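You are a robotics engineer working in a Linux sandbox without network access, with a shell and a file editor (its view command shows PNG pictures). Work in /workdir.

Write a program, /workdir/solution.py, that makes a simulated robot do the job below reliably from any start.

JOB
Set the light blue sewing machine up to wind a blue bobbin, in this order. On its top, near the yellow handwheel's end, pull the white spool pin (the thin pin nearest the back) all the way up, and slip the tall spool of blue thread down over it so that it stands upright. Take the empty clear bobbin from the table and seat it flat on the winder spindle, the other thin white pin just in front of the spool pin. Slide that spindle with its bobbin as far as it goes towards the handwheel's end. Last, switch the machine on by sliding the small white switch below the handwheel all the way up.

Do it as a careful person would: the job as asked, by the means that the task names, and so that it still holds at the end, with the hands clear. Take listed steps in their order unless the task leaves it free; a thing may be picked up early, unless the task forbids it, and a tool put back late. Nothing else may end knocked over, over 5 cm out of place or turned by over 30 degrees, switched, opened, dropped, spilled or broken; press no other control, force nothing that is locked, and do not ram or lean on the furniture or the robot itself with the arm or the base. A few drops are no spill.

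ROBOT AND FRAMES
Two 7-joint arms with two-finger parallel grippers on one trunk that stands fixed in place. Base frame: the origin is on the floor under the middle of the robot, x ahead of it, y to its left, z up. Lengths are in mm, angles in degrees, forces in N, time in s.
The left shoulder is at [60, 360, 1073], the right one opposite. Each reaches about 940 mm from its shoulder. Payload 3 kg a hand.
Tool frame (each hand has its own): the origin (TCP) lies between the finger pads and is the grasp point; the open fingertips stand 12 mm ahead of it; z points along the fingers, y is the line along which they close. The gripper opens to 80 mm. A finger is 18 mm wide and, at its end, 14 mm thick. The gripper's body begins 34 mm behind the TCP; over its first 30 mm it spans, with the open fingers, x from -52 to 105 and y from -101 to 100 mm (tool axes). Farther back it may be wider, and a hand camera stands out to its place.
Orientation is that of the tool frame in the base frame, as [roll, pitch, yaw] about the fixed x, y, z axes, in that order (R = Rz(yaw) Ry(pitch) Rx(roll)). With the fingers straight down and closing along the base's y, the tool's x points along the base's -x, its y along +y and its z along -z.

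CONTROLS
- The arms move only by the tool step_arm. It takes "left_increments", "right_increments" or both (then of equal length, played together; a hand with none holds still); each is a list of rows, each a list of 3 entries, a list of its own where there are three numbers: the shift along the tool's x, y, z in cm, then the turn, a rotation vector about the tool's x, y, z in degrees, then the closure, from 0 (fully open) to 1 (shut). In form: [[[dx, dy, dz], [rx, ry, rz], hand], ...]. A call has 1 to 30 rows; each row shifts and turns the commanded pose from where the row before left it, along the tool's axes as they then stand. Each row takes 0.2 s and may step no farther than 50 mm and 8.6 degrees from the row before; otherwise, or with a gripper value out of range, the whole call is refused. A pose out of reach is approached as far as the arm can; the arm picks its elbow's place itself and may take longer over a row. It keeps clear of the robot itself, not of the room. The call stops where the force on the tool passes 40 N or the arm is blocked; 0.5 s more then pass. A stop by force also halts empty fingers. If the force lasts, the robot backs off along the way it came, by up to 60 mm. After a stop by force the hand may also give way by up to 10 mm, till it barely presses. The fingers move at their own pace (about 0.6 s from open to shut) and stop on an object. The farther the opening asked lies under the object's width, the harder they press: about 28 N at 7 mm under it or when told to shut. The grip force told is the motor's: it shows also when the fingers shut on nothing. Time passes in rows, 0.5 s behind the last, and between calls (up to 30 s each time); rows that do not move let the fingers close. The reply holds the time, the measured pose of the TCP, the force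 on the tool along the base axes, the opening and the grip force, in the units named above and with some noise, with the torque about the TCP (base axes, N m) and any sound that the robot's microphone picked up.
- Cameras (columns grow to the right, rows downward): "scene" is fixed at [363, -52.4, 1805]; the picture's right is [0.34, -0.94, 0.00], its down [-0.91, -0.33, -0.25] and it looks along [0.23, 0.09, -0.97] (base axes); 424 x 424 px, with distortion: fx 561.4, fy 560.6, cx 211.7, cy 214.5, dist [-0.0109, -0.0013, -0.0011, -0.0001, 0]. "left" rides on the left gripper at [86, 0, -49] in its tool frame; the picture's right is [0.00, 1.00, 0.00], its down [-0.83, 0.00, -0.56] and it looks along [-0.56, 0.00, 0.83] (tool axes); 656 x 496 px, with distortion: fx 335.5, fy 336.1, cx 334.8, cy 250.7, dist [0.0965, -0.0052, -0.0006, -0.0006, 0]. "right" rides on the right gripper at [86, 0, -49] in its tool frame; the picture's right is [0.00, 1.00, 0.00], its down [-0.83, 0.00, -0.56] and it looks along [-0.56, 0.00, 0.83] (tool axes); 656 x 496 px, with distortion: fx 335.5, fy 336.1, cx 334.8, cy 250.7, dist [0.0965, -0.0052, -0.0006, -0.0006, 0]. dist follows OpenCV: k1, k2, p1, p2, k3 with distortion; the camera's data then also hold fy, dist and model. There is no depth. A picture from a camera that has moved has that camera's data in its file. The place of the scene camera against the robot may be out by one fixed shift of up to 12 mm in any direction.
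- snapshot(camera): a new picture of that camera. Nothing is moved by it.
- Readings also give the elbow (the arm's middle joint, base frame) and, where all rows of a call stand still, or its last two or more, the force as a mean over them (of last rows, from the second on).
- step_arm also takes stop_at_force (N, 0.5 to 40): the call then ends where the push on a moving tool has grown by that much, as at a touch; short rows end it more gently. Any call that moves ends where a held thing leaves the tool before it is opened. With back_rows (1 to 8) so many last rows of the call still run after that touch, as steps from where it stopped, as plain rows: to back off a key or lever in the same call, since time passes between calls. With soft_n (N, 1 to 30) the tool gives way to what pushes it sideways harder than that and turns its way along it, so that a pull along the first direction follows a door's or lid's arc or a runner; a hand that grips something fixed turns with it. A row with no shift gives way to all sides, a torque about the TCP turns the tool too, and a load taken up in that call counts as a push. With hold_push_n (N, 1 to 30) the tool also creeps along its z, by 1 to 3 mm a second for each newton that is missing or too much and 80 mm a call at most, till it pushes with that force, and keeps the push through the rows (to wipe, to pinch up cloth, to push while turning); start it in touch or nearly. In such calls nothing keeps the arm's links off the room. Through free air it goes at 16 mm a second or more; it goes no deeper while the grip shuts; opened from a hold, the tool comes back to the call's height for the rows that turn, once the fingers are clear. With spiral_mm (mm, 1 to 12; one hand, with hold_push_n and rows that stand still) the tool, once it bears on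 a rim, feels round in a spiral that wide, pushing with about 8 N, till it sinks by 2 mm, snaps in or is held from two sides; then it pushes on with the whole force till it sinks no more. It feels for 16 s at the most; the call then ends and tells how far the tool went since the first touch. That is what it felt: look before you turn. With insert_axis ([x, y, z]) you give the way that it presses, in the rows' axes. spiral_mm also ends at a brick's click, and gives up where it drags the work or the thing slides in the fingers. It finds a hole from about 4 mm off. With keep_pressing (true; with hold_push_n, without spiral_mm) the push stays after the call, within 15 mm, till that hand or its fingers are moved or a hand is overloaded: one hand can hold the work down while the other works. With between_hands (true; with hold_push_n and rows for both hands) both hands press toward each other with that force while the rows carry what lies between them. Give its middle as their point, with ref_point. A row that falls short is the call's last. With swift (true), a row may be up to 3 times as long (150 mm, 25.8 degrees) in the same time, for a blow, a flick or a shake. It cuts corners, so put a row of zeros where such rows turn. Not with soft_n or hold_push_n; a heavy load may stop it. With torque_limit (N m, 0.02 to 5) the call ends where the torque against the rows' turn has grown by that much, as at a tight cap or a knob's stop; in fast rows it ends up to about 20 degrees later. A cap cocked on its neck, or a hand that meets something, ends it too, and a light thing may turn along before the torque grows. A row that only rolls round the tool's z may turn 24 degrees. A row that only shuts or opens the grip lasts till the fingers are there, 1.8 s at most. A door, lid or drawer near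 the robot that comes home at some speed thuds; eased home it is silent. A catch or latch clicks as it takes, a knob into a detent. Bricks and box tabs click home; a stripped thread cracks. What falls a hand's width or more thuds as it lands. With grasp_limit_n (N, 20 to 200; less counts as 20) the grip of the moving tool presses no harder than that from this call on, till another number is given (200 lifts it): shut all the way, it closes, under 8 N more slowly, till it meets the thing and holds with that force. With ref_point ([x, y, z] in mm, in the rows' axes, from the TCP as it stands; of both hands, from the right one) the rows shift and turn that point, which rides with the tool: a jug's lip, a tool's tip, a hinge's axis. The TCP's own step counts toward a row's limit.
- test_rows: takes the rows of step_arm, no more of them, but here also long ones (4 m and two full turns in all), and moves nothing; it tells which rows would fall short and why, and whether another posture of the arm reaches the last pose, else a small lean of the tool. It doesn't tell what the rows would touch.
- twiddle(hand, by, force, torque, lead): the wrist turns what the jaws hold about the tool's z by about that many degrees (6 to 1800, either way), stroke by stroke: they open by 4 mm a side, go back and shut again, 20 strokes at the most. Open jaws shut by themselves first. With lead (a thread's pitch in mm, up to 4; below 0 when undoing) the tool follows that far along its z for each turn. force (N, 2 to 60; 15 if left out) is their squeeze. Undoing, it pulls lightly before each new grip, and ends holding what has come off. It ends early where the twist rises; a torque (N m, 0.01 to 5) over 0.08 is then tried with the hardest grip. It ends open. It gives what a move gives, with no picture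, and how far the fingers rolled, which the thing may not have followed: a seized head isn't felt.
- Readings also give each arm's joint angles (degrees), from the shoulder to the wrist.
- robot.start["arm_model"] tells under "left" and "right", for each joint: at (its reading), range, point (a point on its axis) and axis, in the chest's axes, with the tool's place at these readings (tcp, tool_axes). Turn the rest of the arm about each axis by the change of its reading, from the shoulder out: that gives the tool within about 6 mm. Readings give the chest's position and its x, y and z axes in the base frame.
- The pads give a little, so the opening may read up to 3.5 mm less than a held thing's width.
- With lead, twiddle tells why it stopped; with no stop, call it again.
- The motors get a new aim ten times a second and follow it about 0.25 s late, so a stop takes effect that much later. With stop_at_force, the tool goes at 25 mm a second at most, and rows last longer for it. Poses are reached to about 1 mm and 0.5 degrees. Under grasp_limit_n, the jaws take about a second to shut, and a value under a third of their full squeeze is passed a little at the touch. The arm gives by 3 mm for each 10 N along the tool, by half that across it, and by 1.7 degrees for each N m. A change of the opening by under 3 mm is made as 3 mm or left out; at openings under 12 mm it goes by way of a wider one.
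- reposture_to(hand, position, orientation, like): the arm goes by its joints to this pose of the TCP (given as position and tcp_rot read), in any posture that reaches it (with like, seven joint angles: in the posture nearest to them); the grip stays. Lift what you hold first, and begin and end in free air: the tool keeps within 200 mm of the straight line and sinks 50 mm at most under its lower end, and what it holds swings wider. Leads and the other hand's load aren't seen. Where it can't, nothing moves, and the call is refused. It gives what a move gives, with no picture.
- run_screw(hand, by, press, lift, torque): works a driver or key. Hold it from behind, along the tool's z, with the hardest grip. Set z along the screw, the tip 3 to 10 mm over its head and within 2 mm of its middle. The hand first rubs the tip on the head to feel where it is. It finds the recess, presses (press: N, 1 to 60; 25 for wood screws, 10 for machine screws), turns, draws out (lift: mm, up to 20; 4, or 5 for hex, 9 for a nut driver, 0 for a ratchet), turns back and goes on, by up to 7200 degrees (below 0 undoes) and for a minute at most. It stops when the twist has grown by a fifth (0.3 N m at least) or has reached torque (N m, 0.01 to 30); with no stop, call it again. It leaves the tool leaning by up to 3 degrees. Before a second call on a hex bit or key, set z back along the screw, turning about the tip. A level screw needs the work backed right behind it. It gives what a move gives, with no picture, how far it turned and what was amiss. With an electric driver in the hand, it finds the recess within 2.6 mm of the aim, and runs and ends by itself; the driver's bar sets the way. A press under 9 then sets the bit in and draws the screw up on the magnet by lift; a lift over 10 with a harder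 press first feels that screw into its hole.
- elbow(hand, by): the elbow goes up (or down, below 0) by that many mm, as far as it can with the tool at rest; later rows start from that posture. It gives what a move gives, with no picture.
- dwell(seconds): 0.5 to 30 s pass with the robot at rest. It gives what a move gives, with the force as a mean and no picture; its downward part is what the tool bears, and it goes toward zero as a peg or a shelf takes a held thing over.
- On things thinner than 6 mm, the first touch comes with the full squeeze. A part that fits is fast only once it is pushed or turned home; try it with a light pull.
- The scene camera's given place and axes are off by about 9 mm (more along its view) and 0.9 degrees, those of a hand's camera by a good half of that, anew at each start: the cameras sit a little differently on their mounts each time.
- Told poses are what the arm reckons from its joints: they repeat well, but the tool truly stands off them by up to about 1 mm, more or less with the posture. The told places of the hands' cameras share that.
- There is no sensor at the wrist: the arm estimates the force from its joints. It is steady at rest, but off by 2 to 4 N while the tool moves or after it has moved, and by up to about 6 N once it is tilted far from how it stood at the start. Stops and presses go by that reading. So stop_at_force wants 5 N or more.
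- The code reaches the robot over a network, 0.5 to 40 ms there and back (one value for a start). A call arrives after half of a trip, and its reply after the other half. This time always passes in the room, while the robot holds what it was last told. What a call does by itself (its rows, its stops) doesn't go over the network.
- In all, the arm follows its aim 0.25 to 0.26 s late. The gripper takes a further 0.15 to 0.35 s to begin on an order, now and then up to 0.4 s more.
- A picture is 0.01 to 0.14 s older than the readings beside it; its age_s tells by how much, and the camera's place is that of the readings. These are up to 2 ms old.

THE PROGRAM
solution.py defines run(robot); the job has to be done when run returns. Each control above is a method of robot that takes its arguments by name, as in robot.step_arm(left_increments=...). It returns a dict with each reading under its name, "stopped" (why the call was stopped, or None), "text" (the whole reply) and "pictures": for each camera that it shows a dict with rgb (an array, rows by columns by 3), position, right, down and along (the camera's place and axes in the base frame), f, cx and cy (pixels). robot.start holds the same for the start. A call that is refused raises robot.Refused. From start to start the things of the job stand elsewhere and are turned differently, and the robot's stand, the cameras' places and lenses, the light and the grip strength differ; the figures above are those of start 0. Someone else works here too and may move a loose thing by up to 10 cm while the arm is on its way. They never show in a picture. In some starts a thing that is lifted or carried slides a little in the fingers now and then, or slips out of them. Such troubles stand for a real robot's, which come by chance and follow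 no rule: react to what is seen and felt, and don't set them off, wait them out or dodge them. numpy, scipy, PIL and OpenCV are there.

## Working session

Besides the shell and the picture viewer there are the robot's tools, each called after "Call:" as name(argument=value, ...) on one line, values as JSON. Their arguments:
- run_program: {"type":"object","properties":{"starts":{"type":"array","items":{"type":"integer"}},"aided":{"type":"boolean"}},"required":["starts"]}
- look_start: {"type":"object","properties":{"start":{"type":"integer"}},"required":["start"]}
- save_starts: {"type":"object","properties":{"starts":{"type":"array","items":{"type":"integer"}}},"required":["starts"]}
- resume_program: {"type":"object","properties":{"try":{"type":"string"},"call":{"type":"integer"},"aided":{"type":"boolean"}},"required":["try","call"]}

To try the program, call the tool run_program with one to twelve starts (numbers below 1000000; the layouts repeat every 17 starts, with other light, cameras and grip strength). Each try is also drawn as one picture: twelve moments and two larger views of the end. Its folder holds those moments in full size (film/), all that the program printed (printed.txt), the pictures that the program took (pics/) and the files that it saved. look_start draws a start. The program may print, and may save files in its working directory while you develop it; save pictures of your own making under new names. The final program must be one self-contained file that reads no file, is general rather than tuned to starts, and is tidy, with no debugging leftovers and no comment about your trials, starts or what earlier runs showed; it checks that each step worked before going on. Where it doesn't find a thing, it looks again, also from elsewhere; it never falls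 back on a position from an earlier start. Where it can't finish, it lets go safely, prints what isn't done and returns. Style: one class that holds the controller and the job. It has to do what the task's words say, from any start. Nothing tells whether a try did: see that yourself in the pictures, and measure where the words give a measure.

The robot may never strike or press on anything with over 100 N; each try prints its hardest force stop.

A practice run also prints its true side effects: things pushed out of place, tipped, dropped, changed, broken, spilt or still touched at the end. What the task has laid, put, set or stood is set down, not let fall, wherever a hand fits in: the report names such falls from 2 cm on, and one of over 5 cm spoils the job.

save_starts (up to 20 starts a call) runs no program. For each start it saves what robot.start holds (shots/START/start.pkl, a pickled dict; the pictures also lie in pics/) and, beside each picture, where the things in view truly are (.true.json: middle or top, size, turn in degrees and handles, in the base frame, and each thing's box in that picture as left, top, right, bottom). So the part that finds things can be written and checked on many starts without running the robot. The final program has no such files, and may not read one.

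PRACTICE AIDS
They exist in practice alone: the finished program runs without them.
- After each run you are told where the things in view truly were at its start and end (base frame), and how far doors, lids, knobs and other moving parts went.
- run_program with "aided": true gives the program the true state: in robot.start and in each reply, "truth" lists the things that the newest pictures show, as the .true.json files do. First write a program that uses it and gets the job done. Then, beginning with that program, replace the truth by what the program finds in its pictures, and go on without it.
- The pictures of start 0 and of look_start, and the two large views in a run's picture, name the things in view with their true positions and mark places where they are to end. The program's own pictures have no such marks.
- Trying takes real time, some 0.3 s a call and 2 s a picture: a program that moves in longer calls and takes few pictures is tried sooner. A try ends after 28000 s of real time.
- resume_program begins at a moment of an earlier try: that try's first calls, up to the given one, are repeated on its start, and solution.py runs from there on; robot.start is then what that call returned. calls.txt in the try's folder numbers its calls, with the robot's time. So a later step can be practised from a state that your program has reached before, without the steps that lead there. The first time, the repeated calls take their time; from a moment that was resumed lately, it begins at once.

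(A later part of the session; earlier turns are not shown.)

Call:
run_program(starts=[10,11,12,15,16,1,5,8])

```text
start 10: the program ran to its end; ended at 189 s after 125 calls; force stops 0; side effects: spool blue tipped; power switch was not taken as far as it goes; picture: runs/019_start10/film.png
truly, at the start (base frame, mm): spool pin middle [650.0, -167.0, 978.0], slid to -0.0 (shut 0.0, open 32.0); thread spool middle [635.0, 100.0, 772.0], turned -180.0 degrees; spool pin seat top [650.0, -167.0, 986.0], turned -180.0 degrees; empty bobbin middle [773.0, 131.0, 756.0], turned -98.0 degrees; winder spindle seat top [630.0, -144.0, 990.0], turned -180.0 degrees; power switch middle [587.0, -109.0, 853.0], slid to -0.0 (shut 0.0, open 10.0); winder spindle middle [630.0, -144.0, 995.0], turned to -0.0 degrees (shut 0.0, open 360.0); handwheel middle [580.0, -137.0, 940.0], turned to -0.0 degrees (shut 0.0, open 360.0); stitch dial middle [726.0, -80.0, 947.0], turned to 40.0 degrees (shut 0.0, open 280.0); sewing machine middle [727.0, -137.0, 875.0], turned -180.0 degrees; tension dial middle [783.0, -96.0, 954.0], turned to 80.0 degrees (shut 0.0, open 160.0); presser foot lever middle [799.0, -209.0, 885.0], turned to -0.0 degrees (shut 0.0, open 55.0); reverse lever middle [645.0, -87.0, 851.0], slid to -0.0 (shut 0.0, open 12.0); power plug middle [580.0, -157.0, 802.0], turned -90.0 degrees; pedal plug middle [582.0, -115.0, 809.0], turned -90.0 degrees; presser foot middle [800.0, -162.0, 843.0], slid to -0.0 (shut 0.0, open 8.0)
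truly, at the end (base frame, mm): spool pin middle [650.0, -167.0, 1010.0], slid to 32.0 (shut 0.0, open 32.0); thread spool middle [502.0, 118.0, 762.0], turned 70.0 degrees; spool pin seat top [650.0, -167.0, 986.0], turned -180.0 degrees; empty bobbin middle [773.0, 131.0, 756.0], turned -98.0 degrees; winder spindle seat top [630.0, -144.0, 990.0], turned -180.0 degrees; power switch middle [587.0, -109.0, 853.0], slid to -0.0 (shut 0.0, open 10.0); winder spindle middle [630.0, -144.0, 995.0], turned to -0.0 degrees (shut 0.0, open 360.0); handwheel middle [580.0, -137.0, 940.0], turned to 0.0 degrees (shut 0.0, open 360.0); button dish middle [340.0, 340.0, 760.0], turned -180.0 degrees
truly, parts that move: spool pin slides from 0 (shut) to 32 (open) mm: -0 at the start, -0 to 32 on the way, 32 at the end; power switch slides from 0 (shut) to 10 (open) mm: -0 at the start, -0 to -0 on the way, -0 at the end; winder spindle turns from 0 (shut) to 360 (open) degrees: -0 at the start, -0 to -0 on the way, -0 at the end; handwheel turns from 0 (shut) to 360 (open) degrees: -0 at the start, -0 to -0 on the way, 0 at the end; stitch dial turns from 0 (shut) to 280 (open) degrees: 40 at the start, 40 to 40 on the way, 40 at the end; tension dial turns from 0 (shut) to 160 (open) degrees: 80 at the start, 80 to 80 on the way, 80 at the end; presser foot lever turns from 0 (shut) to 55 (open) degrees: -0 at the start, -0 to -0 on the way, -0 at the end; reverse lever slides from 0 (shut) to 12 (open) mm: -0 at the start, -0 to -0 on the way, -0 at the end
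63 Setback: the blue spool slipped out
92 Setback: the blue spool slipped out
122 Setback: the blue spool slipped out
125 Not done: the spool isn't on its pin; the bobbin isn't on the spindle; the spindle isn't slid over; the machine isn't switched on

start 11: the program ran to its end; ended at 638 s after 318 calls; force stops 0; side effects: bobbin empty was dropped, not set down; spool blue was dropped, not set down; power switch was not taken as far as it goes; picture: runs/019_start11/film.png
truly, at the start (base frame, mm): spool pin middle [700.0, -117.0, 978.0], slid to -0.0 (shut 0.0, open 32.0); thread spool middle [675.0, 148.0, 772.0], turned 102.0 degrees; spool pin seat top [700.0, -117.0, 986.0], turned 180.0 degrees; empty bobbin middle [811.0, 205.0, 756.0], turned -19.0 degrees; winder spindle seat top [680.0, -94.0, 990.0], turned 180.0 degrees; power switch middle [637.0, -59.0, 853.0], slid to -0.0 (shut 0.0, open 10.0); winder spindle middle [680.0, -94.0, 995.0], turned to -0.0 degrees (shut 0.0, open 360.0); handwheel middle [630.0, -87.0, 940.0], turned to -0.0 degrees (shut 0.0, open 360.0); stitch dial middle [776.0, -31.0, 947.0], turned to 40.0 degrees (shut 0.0, open 280.0); sewing machine middle [777.0, -87.0, 875.0], turned 180.0 degrees; reverse lever middle [694.0, -37.0, 851.0], slid to -0.0 (shut 0.0, open 12.0); tension dial middle [833.0, -46.0, 954.0], turned to 80.0 degrees (shut 0.0, open 160.0)
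truly, at the end (base frame, mm): thread spool middle [700.0, -118.0, 1008.0], turned -48.0 degrees; spool pin seat top [700.0, -118.0, 986.0], turned -180.0 degrees; empty bobbin middle [680.0, -95.0, 996.0], turned -153.0 degrees; winder spindle seat top [680.0, -95.0, 990.0], turned -180.0 degrees; power switch middle [637.0, -60.0, 853.0], slid to -0.0 (shut 0.0, open 10.0); winder spindle middle [680.0, -95.0, 995.0], turned to -4.2 degrees (shut 0.0, open 360.0); handwheel middle [630.0, -88.0, 940.0], turned to -0.0 degrees (shut 0.0, open 360.0); button dish middle [390.0, 390.0, 760.0], turned 180.0 degrees; pincushion middle [365.0, 245.0, 770.0], turned 180.0 degrees
truly, parts that move: spool pin slides from 0 (shut) to 32 (open) mm: -0 at the start, -0 to 32 on the way, 32 at the end; power switch slides from 0 (shut) to 10 (open) mm: -0 at the start, -0 to -0 on the way, -0 at the end; winder spindle turns from 0 (shut) to 360 (open) degrees: -0 at the start, -4.5 to -0 on the way, -4.2 at the end; handwheel turns from 0 (shut) to 360 (open) degrees: -0 at the start, -0 to -0 on the way, -0 at the end; stitch dial turns from 0 (shut) to 280 (open) degrees: 40 at the start, 40 to 40 on the way, 40 at the end; reverse lever slides from 0 (shut) to 12 (open) mm: -0 at the start, -0 to -0 on the way, -0 at the end; tension dial turns from 0 (shut) to 160 (open) degrees: 80 at the start, 80 to 80 on the way, 80 at the end; presser foot lever turns from 0 (shut) to 55 (open) degrees: -0 at the start, -0 to -0 on the way, -0 at the end
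66 Setback: the blue spool slipped out
260 Setback: the empty bobbin slipped out

start 12: the program ran to its end; ended at 704 s after 332 calls; force stops 0; side effects: bobbin empty was dropped, not set down; spool blue was dropped, not set down; power switch was not taken as far as it goes; picture: runs/019_start12/film.png
truly, at the start (base frame, mm): spool pin middle [650.0, -117.0, 978.0], slid to -0.0 (shut 0.0, open 32.0); thread spool middle [651.0, 145.0, 772.0], turned 153.0 degrees; spool pin seat top [650.0, -117.0, 986.0], turned 180.0 degrees; empty bobbin middle [755.0, 200.0, 756.0], turned 180.0 degrees; winder spindle seat top [630.0, -94.0, 990.0], turned 180.0 degrees; power switch middle [587.0, -59.0, 853.0], slid to -0.0 (shut 0.0, open 10.0); winder spindle middle [630.0, -94.0, 995.0], turned to -0.0 degrees (shut 0.0, open 360.0); handwheel middle [580.0, -87.0, 940.0], turned to -0.0 degrees (shut 0.0, open 360.0); stitch dial middle [726.0, -31.0, 947.0], turned to 40.0 degrees (shut 0.0, open 280.0); tension dial middle [783.0, -46.0, 954.0], turned to 80.0 degrees (shut 0.0, open 160.0); presser foot lever middle [799.0, -159.0, 885.0], turned to -0.0 degrees (shut 0.0, open 55.0); sewing machine middle [727.0, -87.0, 875.0], turned 180.0 degrees; presser foot middle [800.0, -112.0, 843.0], slid to -0.0 (shut 0.0, open 8.0); reverse lever middle [644.0, -37.0, 851.0], slid to -0.0 (shut 0.0, open 12.0); power plug middle [580.0, -107.0, 802.0], turned -90.0 degrees; pedal plug middle [582.0, -65.0, 809.0], turned -90.0 degrees
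truly, at the end (base frame, mm): spool pin middle [650.0, -117.0, 1010.0], slid to 32.0 (shut 0.0, open 32.0); thread spool middle [649.0, -118.0, 1008.0], turned 33.0 degrees; spool pin seat top [650.0, -117.0, 986.0], turned 180.0 degrees; empty bobbin middle [630.0, -94.0, 996.0], turned 154.0 degrees; winder spindle seat top [630.0, -94.0, 990.0], turned 180.0 degrees; power switch middle [587.0, -59.0, 853.0], slid to -0.0 (shut 0.0, open 10.0); winder spindle middle [630.0, -94.0, 995.0], turned to 0.1 degrees (shut 0.0, open 360.0); handwheel middle [580.0, -87.0, 940.0], turned to -0.0 degrees (shut 0.0, open 360.0); button dish middle [340.0, 390.0, 760.0], turned 180.0 degrees
truly, parts that move: spool pin slides from 0 (shut) to 32 (open) mm: -0 at the start, -0 to 32 on the way, 32 at the end; power switch slides from 0 (shut) to 10 (open) mm: -0 at the start, -0 to -0 on the way, -0 at the end; winder spindle turns from 0 (shut) to 360 (open) degrees: -0 at the start, -0 to 0.1 on the way, 0.1 at the end; handwheel turns from 0 (shut) to 360 (open) degrees: -0 at the start, -0 to -0 on the way, -0 at the end; stitch dial turns from 0 (shut) to 280 (open) degrees: 40 at the start, 40 to 40 on the way, 40 at the end; tension dial turns from 0 (shut) to 160 (open) degrees: 80 at the start, 80 to 80 on the way, 80 at the end; presser foot lever turns from 0 (shut) to 55 (open) degrees: -0 at the start, -0 to -0 on the way, -0 at the end; presser foot slides from 0 (shut) to 8 (open) mm: -0 at the start, -0 to -0 on the way, -0 at the end
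69 Setback: the blue spool slipped out
103 Setback: the blue spool slipped out
283 Setback: the empty bobbin slipped out

start 15: the program ran to its end; ended at 528 s after 299 calls; force stops 0; side effects: spool blue was dropped, not set down; bobbin empty was dropped, not set down; power switch was not taken as far as it goes; picture: runs/019_start15/film.png
truly, at the start (base frame, mm): spool pin middle [650.0, -167.0, 978.0], slid to -0.0 (shut 0.0, open 32.0); thread spool middle [655.0, 115.0, 772.0], turned 156.0 degrees; spool pin seat top [650.0, -167.0, 986.0], turned -180.0 degrees; empty bobbin middle [735.0, 130.0, 756.0], turned 90.0 degrees; winder spindle seat top [630.0, -144.0, 990.0], turned -180.0 degrees; power switch middle [587.0, -109.0, 853.0], slid to -0.0 (shut 0.0, open 10.0); winder spindle middle [630.0, -144.0, 995.0], turned to -0.0 degrees (shut 0.0, open 360.0); handwheel middle [580.0, -137.0, 940.0], turned to -0.0 degrees (shut 0.0, open 360.0); stitch dial middle [726.0, -80.0, 947.0], turned to 40.0 degrees (shut 0.0, open 280.0); tension dial middle [783.0, -96.0, 954.0], turned to 80.0 degrees (shut 0.0, open 160.0); thread spool middle [575.0, 140.0, 772.0], turned 180.0 degrees; reverse lever middle [645.0, -87.0, 851.0], slid to -0.0 (shut 0.0, open 12.0); thread spool middle [700.0, 75.0, 772.0], turned -180.0 degrees; sewing machine middle [727.0, -137.0, 875.0], turned -180.0 degrees; pedal tread middle [509.0, 17.0, 772.0], turned to -0.0 degrees (shut 0.0, open 7.0); foot pedal middle [506.0, 13.0, 761.0], turned 147.0 degrees
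truly, at the end (base frame, mm): thread spool middle [650.0, -168.0, 1008.0], turned 121.0 degrees; spool pin seat top [650.0, -167.0, 986.0], turned 180.0 degrees; empty bobbin middle [630.0, -144.0, 996.0], turned 0.0 degrees; winder spindle seat top [630.0, -144.0, 990.0], turned 180.0 degrees; power switch middle [587.0, -109.0, 853.0], slid to -0.0 (shut 0.0, open 10.0); winder spindle middle [630.0, -144.0, 995.0], turned to -1.9 degrees (shut 0.0, open 360.0); handwheel middle [580.0, -137.0, 940.0], turned to -0.0 degrees (shut 0.0, open 360.0); button dish middle [340.0, 340.0, 760.0], turned -180.0 degrees
truly, parts that move: spool pin slides from 0 (shut) to 32 (open) mm: -0 at the start, -0 to 32 on the way, 32 at the end; power switch slides from 0 (shut) to 10 (open) mm: -0 at the start, -0 to -0 on the way, -0 at the end; winder spindle turns from 0 (shut) to 360 (open) degrees: -0 at the start, -3.5 to 2.2 on the way, -1.9 at the end; handwheel turns from 0 (shut) to 360 (open) degrees: -0 at the start, -0 to -0 on the way, -0 at the end; stitch dial turns from 0 (shut) to 280 (open) degrees: 40 at the start, 40 to 40 on the way, 40 at the end; tension dial turns from 0 (shut) to 160 (open) degrees: 80 at the start, 80 to 80 on the way, 80 at the end; reverse lever slides from 0 (shut) to 12 (open) mm: -0 at the start, -0 to -0 on the way, -0 at the end; pedal tread turns from 0 (shut) to 7 (open) degrees: -0 at the start, -0 to -0 on the way, -0 at the end
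66 Setback: the blue spool slipped out
123 Setback: the blue spool slipped out
248 Setback: the empty bobbin slipped out

start 16: the program ran to its end; ended at 530 s after 294 calls; force stops 0; side effects: spool blue was dropped, not set down; bobbin empty was dropped, not set down; power switch was not taken as far as it goes; picture: runs/019_start16/film.png
truly, at the start (base frame, mm): spool pin middle [650.0, -117.0, 978.0], slid to -0.0 (shut 0.0, open 32.0); thread spool middle [635.0, 150.0, 772.0], turned 180.0 degrees; spool pin seat top [650.0, -117.0, 986.0], turned 180.0 degrees; empty bobbin middle [740.0, 214.0, 756.0], turned 42.0 degrees; winder spindle seat top [630.0, -94.0, 990.0], turned 180.0 degrees; power switch middle [587.0, -59.0, 853.0], slid to -0.0 (shut 0.0, open 10.0); winder spindle middle [630.0, -94.0, 995.0], turned to -0.0 degrees (shut 0.0, open 360.0); handwheel middle [580.0, -87.0, 940.0], turned to -0.0 degrees (shut 0.0, open 360.0); stitch dial middle [726.0, -31.0, 947.0], turned to 40.0 degrees (shut 0.0, open 280.0); tension dial middle [783.0, -46.0, 954.0], turned to 80.0 degrees (shut 0.0, open 160.0); sewing machine middle [727.0, -87.0, 875.0], turned 180.0 degrees; presser foot lever middle [799.0, -159.0, 885.0], turned to -0.0 degrees (shut 0.0, open 55.0); reverse lever middle [644.0, -37.0, 851.0], slid to -0.0 (shut 0.0, open 12.0); power plug middle [580.0, -107.0, 802.0], turned -90.0 degrees; pedal plug middle [582.0, -65.0, 809.0], turned -90.0 degrees; presser foot middle [800.0, -112.0, 843.0], slid to -0.0 (shut 0.0, open 8.0)
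truly, at the end (base frame, mm): spool pin middle [650.0, -117.0, 1010.0], slid to 32.0 (shut 0.0, open 32.0); thread spool middle [650.0, -117.0, 1008.0], turned -66.0 degrees; spool pin seat top [650.0, -117.0, 986.0], turned 180.0 degrees; empty bobbin middle [630.0, -95.0, 996.0], turned -89.0 degrees; winder spindle seat top [630.0, -94.0, 990.0], turned 180.0 degrees; power switch middle [587.0, -59.0, 853.0], slid to -0.0 (shut 0.0, open 10.0); winder spindle middle [630.0, -94.0, 995.0], turned to 1.1 degrees (shut 0.0, open 360.0); handwheel middle [580.0, -87.0, 940.0], turned to 0.0 degrees (shut 0.0, open 360.0); lid middle [310.0, 570.0, 844.0], turned 100.0 degrees; button dish middle [340.0, 390.0, 760.0], turned 180.0 degrees
truly, parts that move: spool pin slides from 0 (shut) to 32 (open) mm: -0 at the start, -0 to 32 on the way, 32 at the end; power switch slides from 0 (shut) to 10 (open) mm: -0 at the start, -0 to -0 on the way, -0 at the end; winder spindle turns from 0 (shut) to 360 (open) degrees: -0 at the start, -0 to 1.1 on the way, 1.1 at the end; handwheel turns from 0 (shut) to 360 (open) degrees: -0 at the start, -0 to -0 on the way, 0 at the end; stitch dial turns from 0 (shut) to 280 (open) degrees: 40 at the start, 40 to 44.9 on the way, 44.8 at the end; tension dial turns from 0 (shut) to 160 (open) degrees: 80 at the start, 80 to 80 on the way, 80 at the end; presser foot lever turns from 0 (shut) to 55 (open) degrees: -0 at the start, -0 to -0 on the way, -0 at the end; reverse lever slides from 0 (shut) to 12 (open) mm: -0 at the start, -0 to -0 on the way, -0 at the end
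66 Setback: the blue spool slipped out
196 Setback: the empty bobbin slipped out

start 1: the program ran to its end; ended at 436 s after 253 calls; force stops 0; side effects: bobbin blue was pushed out of place; spool blue was dropped, not set down; bobbin empty was dropped, not set down; power switch was not taken as far as it goes; picture: runs/019_start1/film.png
truly, at the start (base frame, mm): spool pin middle [650.0, -217.0, 978.0], slid to -0.0 (shut 0.0, open 32.0); thread spool middle [638.0, 41.0, 772.0], turned -25.0 degrees; spool pin seat top [650.0, -217.0, 986.0], turned -180.0 degrees; empty bobbin middle [746.0, 101.0, 756.0], turned 38.0 degrees; winder spindle seat top [630.0, -194.0, 990.0], turned -180.0 degrees; power switch middle [587.0, -159.0, 853.0], slid to -0.0 (shut 0.0, open 10.0); winder spindle middle [630.0, -194.0, 995.0], turned to -0.0 degrees (shut 0.0, open 360.0); handwheel middle [580.0, -187.0, 940.0], turned to -0.0 degrees (shut 0.0, open 360.0); stitch dial middle [726.0, -130.0, 947.0], turned to 40.0 degrees (shut 0.0, open 280.0); sewing machine middle [727.0, -187.0, 875.0], turned -180.0 degrees; tension dial middle [783.0, -146.0, 954.0], turned to 80.0 degrees (shut 0.0, open 160.0); presser foot lever middle [799.0, -259.0, 885.0], turned to -0.0 degrees (shut 0.0, open 55.0); reverse lever middle [645.0, -137.0, 851.0], slid to -0.0 (shut 0.0, open 12.0); power plug middle [580.0, -207.0, 802.0], turned -90.0 degrees; pedal plug middle [582.0, -165.0, 809.0], turned -90.0 degrees
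truly, at the end (base frame, mm): thread spool middle [651.0, -217.0, 1008.0], turned 126.0 degrees; spool pin seat top [650.0, -217.0, 986.0], turned -180.0 degrees; empty bobbin middle [630.0, -195.0, 996.0], turned 70.0 degrees; winder spindle seat top [630.0, -194.0, 990.0], turned -180.0 degrees; power switch middle [587.0, -159.0, 853.0], slid to -0.0 (shut 0.0, open 10.0); winder spindle middle [630.0, -194.0, 995.0], turned to 1.7 degrees (shut 0.0, open 360.0); handwheel middle [580.0, -187.0, 940.0], turned to -0.0 degrees (shut 0.0, open 360.0); stitch dial middle [726.0, -130.0, 947.0], turned to 40.0 degrees (shut 0.0, open 280.0); power plug middle [580.0, -207.0, 802.0], turned -90.0 degrees; sewing machine middle [727.0, -186.0, 875.0], turned -180.0 degrees
truly, parts that move: spool pin slides from 0 (shut) to 32 (open) mm: -0 at the start, -0 to 32 on the way, 32 at the end; power switch slides from 0 (shut) to 10 (open) mm: -0 at the start, -0 to -0 on the way, -0 at the end; winder spindle turns from 0 (shut) to 360 (open) degrees: -0 at the start, -0 to 1.7 on the way, 1.7 at the end; handwheel turns from 0 (shut) to 360 (open) degrees: -0 at the start, -0 to -0 on the way, -0 at the end; stitch dial turns from 0 (shut) to 280 (open) degrees: 40 at the start, 40 to 40 on the way, 40 at the end; tension dial turns from 0 (shut) to 160 (open) degrees: 80 at the start, 80 to 80 on the way, 80 at the end; presser foot lever turns from 0 (shut) to 55 (open) degrees: -0 at the start, -0 to -0 on the way, -0 at the end; reverse lever slides from 0 (shut) to 12 (open) mm: -0 at the start, -0 to -0 on the way, -0 at the end
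75 Setback: the blue spool slipped out
204 Setback: the empty bobbin slipped out

start 5: the program ran to its end; ended at 1756 s after 845 calls; force stops 0; side effects: spool blue was dropped, not set down; bobbin empty was dropped, not set down; power switch was not taken as far as it goes; picture: runs/019_start5/film.png
truly, at the start (base frame, mm): spool pin middle [700.0, -167.0, 978.0], slid to -0.0 (shut 0.0, open 32.0); thread spool middle [671.0, 109.0, 772.0], turned -144.0 degrees; spool pin seat top [700.0, -167.0, 986.0], turned -180.0 degrees; empty bobbin middle [799.0, 128.0, 756.0], turned 141.0 degrees; winder spindle seat top [680.0, -144.0, 990.0], turned -180.0 degrees; power switch middle [637.0, -109.0, 853.0], slid to -0.0 (shut 0.0, open 10.0); winder spindle middle [680.0, -144.0, 995.0], turned to -0.0 degrees (shut 0.0, open 360.0); stitch dial middle [776.0, -80.0, 947.0], turned to 40.0 degrees (shut 0.0, open 280.0); tension dial middle [833.0, -96.0, 954.0], turned to 80.0 degrees (shut 0.0, open 160.0); handwheel middle [630.0, -137.0, 940.0], turned to -0.0 degrees (shut 0.0, open 360.0); reverse lever middle [695.0, -87.0, 851.0], slid to -0.0 (shut 0.0, open 12.0); thread spool middle [625.0, 140.0, 772.0], turned 180.0 degrees; sewing machine middle [777.0, -137.0, 875.0], turned -180.0 degrees; thread spool middle [750.0, 75.0, 772.0], turned -180.0 degrees; pedal tread middle [559.0, 17.0, 772.0], turned to -0.0 degrees (shut 0.0, open 7.0); pedal plug middle [632.0, -115.0, 809.0], turned -90.0 degrees
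truly, at the end (base frame, mm): thread spool middle [700.0, -167.0, 1008.0], turned -55.0 degrees; spool pin seat top [700.0, -167.0, 986.0], turned -180.0 degrees; empty bobbin middle [858.0, 13.0, 756.0], turned 158.0 degrees; winder spindle seat top [680.0, -144.0, 990.0], turned -180.0 degrees; power switch middle [637.0, -109.0, 853.0], slid to -0.0 (shut 0.0, open 10.0); winder spindle middle [680.0, -144.0, 995.0], turned to -0.0 degrees (shut 0.0, open 360.0); handwheel middle [630.0, -137.0, 940.0], turned to 0.0 degrees (shut 0.0, open 360.0); button dish middle [390.0, 340.0, 760.0], turned -180.0 degrees
truly, parts that move: spool pin slides from 0 (shut) to 32 (open) mm: -0 at the start, -0 to 32 on the way, 32 at the end; power switch slides from 0 (shut) to 10 (open) mm: -0 at the start, -0 to -0 on the way, -0 at the end; winder spindle turns from 0 (shut) to 360 (open) degrees: -0 at the start, -0 to -0 on the way, -0 at the end; stitch dial turns from 0 (shut) to 280 (open) degrees: 40 at the start, 40 to 40 on the way, 40 at the end; tension dial turns from 0 (shut) to 160 (open) degrees: 80 at the start, 80 to 80 on the way, 80 at the end; handwheel turns from 0 (shut) to 360 (open) degrees: -0 at the start, -0 to -0 on the way, 0 at the end; reverse lever slides from 0 (shut) to 12 (open) mm: -0 at the start, -0 to -0 on the way, -0 at the end; pedal tread turns from 0 (shut) to 7 (open) degrees: -0 at the start, -0 to -0 on the way, -0 at the end
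72 Setback: the blue spool slipped out
200 Setback: the empty bobbin slipped out
574 Setback: the left hand met something on its way down
673 Setback: the left arm can't reach its aim
752 Setback: the left arm can't reach its aim
844 Setback: the left arm can't reach its aim
845 Not done: the bobbin isn't on the spindle; the spindle isn't slid over; the machine isn't switched on

start 8: the program ran to its end; ended at 465 s after 259 calls; force stops 0; side effects: bobbin red was pushed out of place; bobbin empty was dropped, not set down; spool blue was dropped, not set down; power switch was not taken as far as it goes; picture: runs/019_start8/film.png
truly, at the start (base frame, mm): spool pin middle [650.0, -117.0, 978.0], slid to -0.0 (shut 0.0, open 32.0); thread spool middle [635.0, 150.0, 772.0], turned 180.0 degrees; spool pin seat top [650.0, -117.0, 986.0], turned 180.0 degrees; empty bobbin middle [765.0, 199.0, 756.0], turned 158.0 degrees; winder spindle seat top [630.0, -94.0, 990.0], turned 180.0 degrees; power switch middle [587.0, -59.0, 853.0], slid to -0.0 (shut 0.0, open 10.0); winder spindle middle [630.0, -94.0, 995.0], turned to -0.0 degrees (shut 0.0, open 360.0); handwheel middle [580.0, -87.0, 940.0], turned to -0.0 degrees (shut 0.0, open 360.0); stitch dial middle [726.0, -31.0, 947.0], turned to 40.0 degrees (shut 0.0, open 280.0); tension dial middle [783.0, -46.0, 954.0], turned to 80.0 degrees (shut 0.0, open 160.0); thread spool middle [575.0, 190.0, 772.0], turned 180.0 degrees; sewing machine middle [727.0, -87.0, 875.0], turned 180.0 degrees; presser foot lever middle [799.0, -159.0, 885.0], turned to -0.0 degrees (shut 0.0, open 55.0); reverse lever middle [644.0, -37.0, 851.0], slid to -0.0 (shut 0.0, open 12.0)
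truly, at the end (base frame, mm): spool pin middle [650.0, -117.0, 1010.0], slid to 32.0 (shut 0.0, open 32.0); thread spool middle [650.0, -117.0, 1008.0], turned -157.0 degrees; spool pin seat top [650.0, -117.0, 986.0], turned 180.0 degrees; empty bobbin middle [630.0, -94.0, 996.0], turned -133.0 degrees; winder spindle seat top [630.0, -94.0, 990.0], turned 180.0 degrees; power switch middle [587.0, -59.0, 853.0], slid to -0.0 (shut 0.0, open 10.0); winder spindle middle [630.0, -94.0, 995.0], turned to -12.0 degrees (shut 0.0, open 360.0); handwheel middle [580.0, -87.0, 940.0], turned to 0.0 degrees (shut 0.0, open 360.0); button dish middle [340.0, 390.0, 760.0], turned 180.0 degrees
truly, parts that move: spool pin slides from 0 (shut) to 32 (open) mm: -0 at the start, -0 to 32 on the way, 32 at the end; power switch slides from 0 (shut) to 10 (open) mm: -0 at the start, -0 to -0 on the way, -0 at the end; winder spindle turns from 0 (shut) to 360 (open) degrees: -0 at the start, -13.3 to 0.1 on the way, -12 at the end; handwheel turns from 0 (shut) to 360 (open) degrees: -0 at the start, -0 to -0 on the way, 0 at the end; stitch dial turns from 0 (shut) to 280 (open) degrees: 40 at the start, 40 to 40 on the way, 40 at the end; tension dial turns from 0 (shut) to 160 (open) degrees: 80 at the start, 80 to 80 on the way, 80 at the end; presser foot lever turns from 0 (shut) to 55 (open) degrees: -0 at the start, -0 to -0 on the way, -0 at the end; reverse lever slides from 0 (shut) to 12 (open) mm: -0 at the start, -0 to -0 on the way, -0 at the end
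66 Setback: the blue spool slipped out
192 Setback: the empty bobbin slipped out
```

```bash
cd /workdir; ls dev runs; cat dev/sum.sh; cat dev/mk.sh; wc -l dev/p1_vision.py dev/p2_job.py
```

```text
dev:
a.png
b.png
base.py
cands.pkl
e1.py
e2.py
e3.py
e4.py
eyes.pkl
eyes2.pkl
geo.py
geo2.py
geo3.py
m0.png
m1.png
mk.sh
mont.py
mont2.py
off.py
off2.py
p1_018.py
p1_old.py
p1_vision.py
p2_018.py
p2_job.py
p2_new_head.py
p2_old.py
p3_debug.py
show.py
sum.sh
t1.py
t10.py
t11.py
t12.py
t13.py
t14.py
t15.py
t16.py
t2.py
t3.py
t4.py
t5.py
t6.py
t7.py
t8.py
t9.py
t_cal.py
t_col.py
t_dim.py
t_held.py
t_mach.py
t_things.py
vis.py
x1.py
x2.py
x3.py
x4.py
zoom.py

runs:
002_start0
003_start0
004_start0
005_start1
005_start11
005_start9
006_start0
007_start0
008_start0
009_start0
010_start1
010_start2
010_start3
010_start4
011_start10
011_start12
011_start13
011_start14
011_start15
011_start16
011_start26
011_start28
011_start5
011_start6
011_start7
011_start8
012_start0
013_start0
013_start15
013_start7
014_start0
014_start6
015_start10
015_start13
015_start14
015_start15
015_start16
015_start28
015_start4
015_start7
016_start13
016_start14
016_start17
016_start18
016_start19
016_start20
016_start21
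016_start22
017_start0
017_start1
017_start2
017_start3
017_start5
017_start6
017_start8
017_start9
018_start0
018_start1
018_start2
018_start3
018_start5
018_start6
018_start8
018_start9
019_start1
019_start10
019_start11
019_start12
019_start15
019_start16
019_start5
019_start8
#!/bin/bash
# one-line-per-event summary of the runs with this number
for r in /workdir/runs/$1_*; do echo "== $(basename $r)"; grep -E "Setback|Not done|EVENT.* (stopped|thud)|Traceback|Error|choose_grip|look_closely|grasp .*False|put_down|read_switch  |set up" $r/debug.txt | sed -E 's/ +/ /g; s/^ ?([0-9]+) [0-9.]+ /\1 /; s/read_switch/sw/; s/choose_grip//; s/\[grips\] //; s/Grip//; s/ -> None//; s/cpu [0-9.]+//; s/stopped in row .*//;' | grep -v "sw -> 0\|sw -> -0" | cut -c1-110 | tr '\n' '|' ; echo; done
#!/bin/bash
cd /workdir
if [ "$1" = final ]; then cat dev/p1_vision.py dev/p2_job.py > solution.py; else cat dev/p1_vision.py dev/p2_job.py dev/p3_debug.py $1 > solution.py; fi
python3 -c "import ast;ast.parse(open('solution.py').read())" && wc -l solution.py
  370 dev/p1_vision.py
  900 dev/p2_job.py
 1270 total
```

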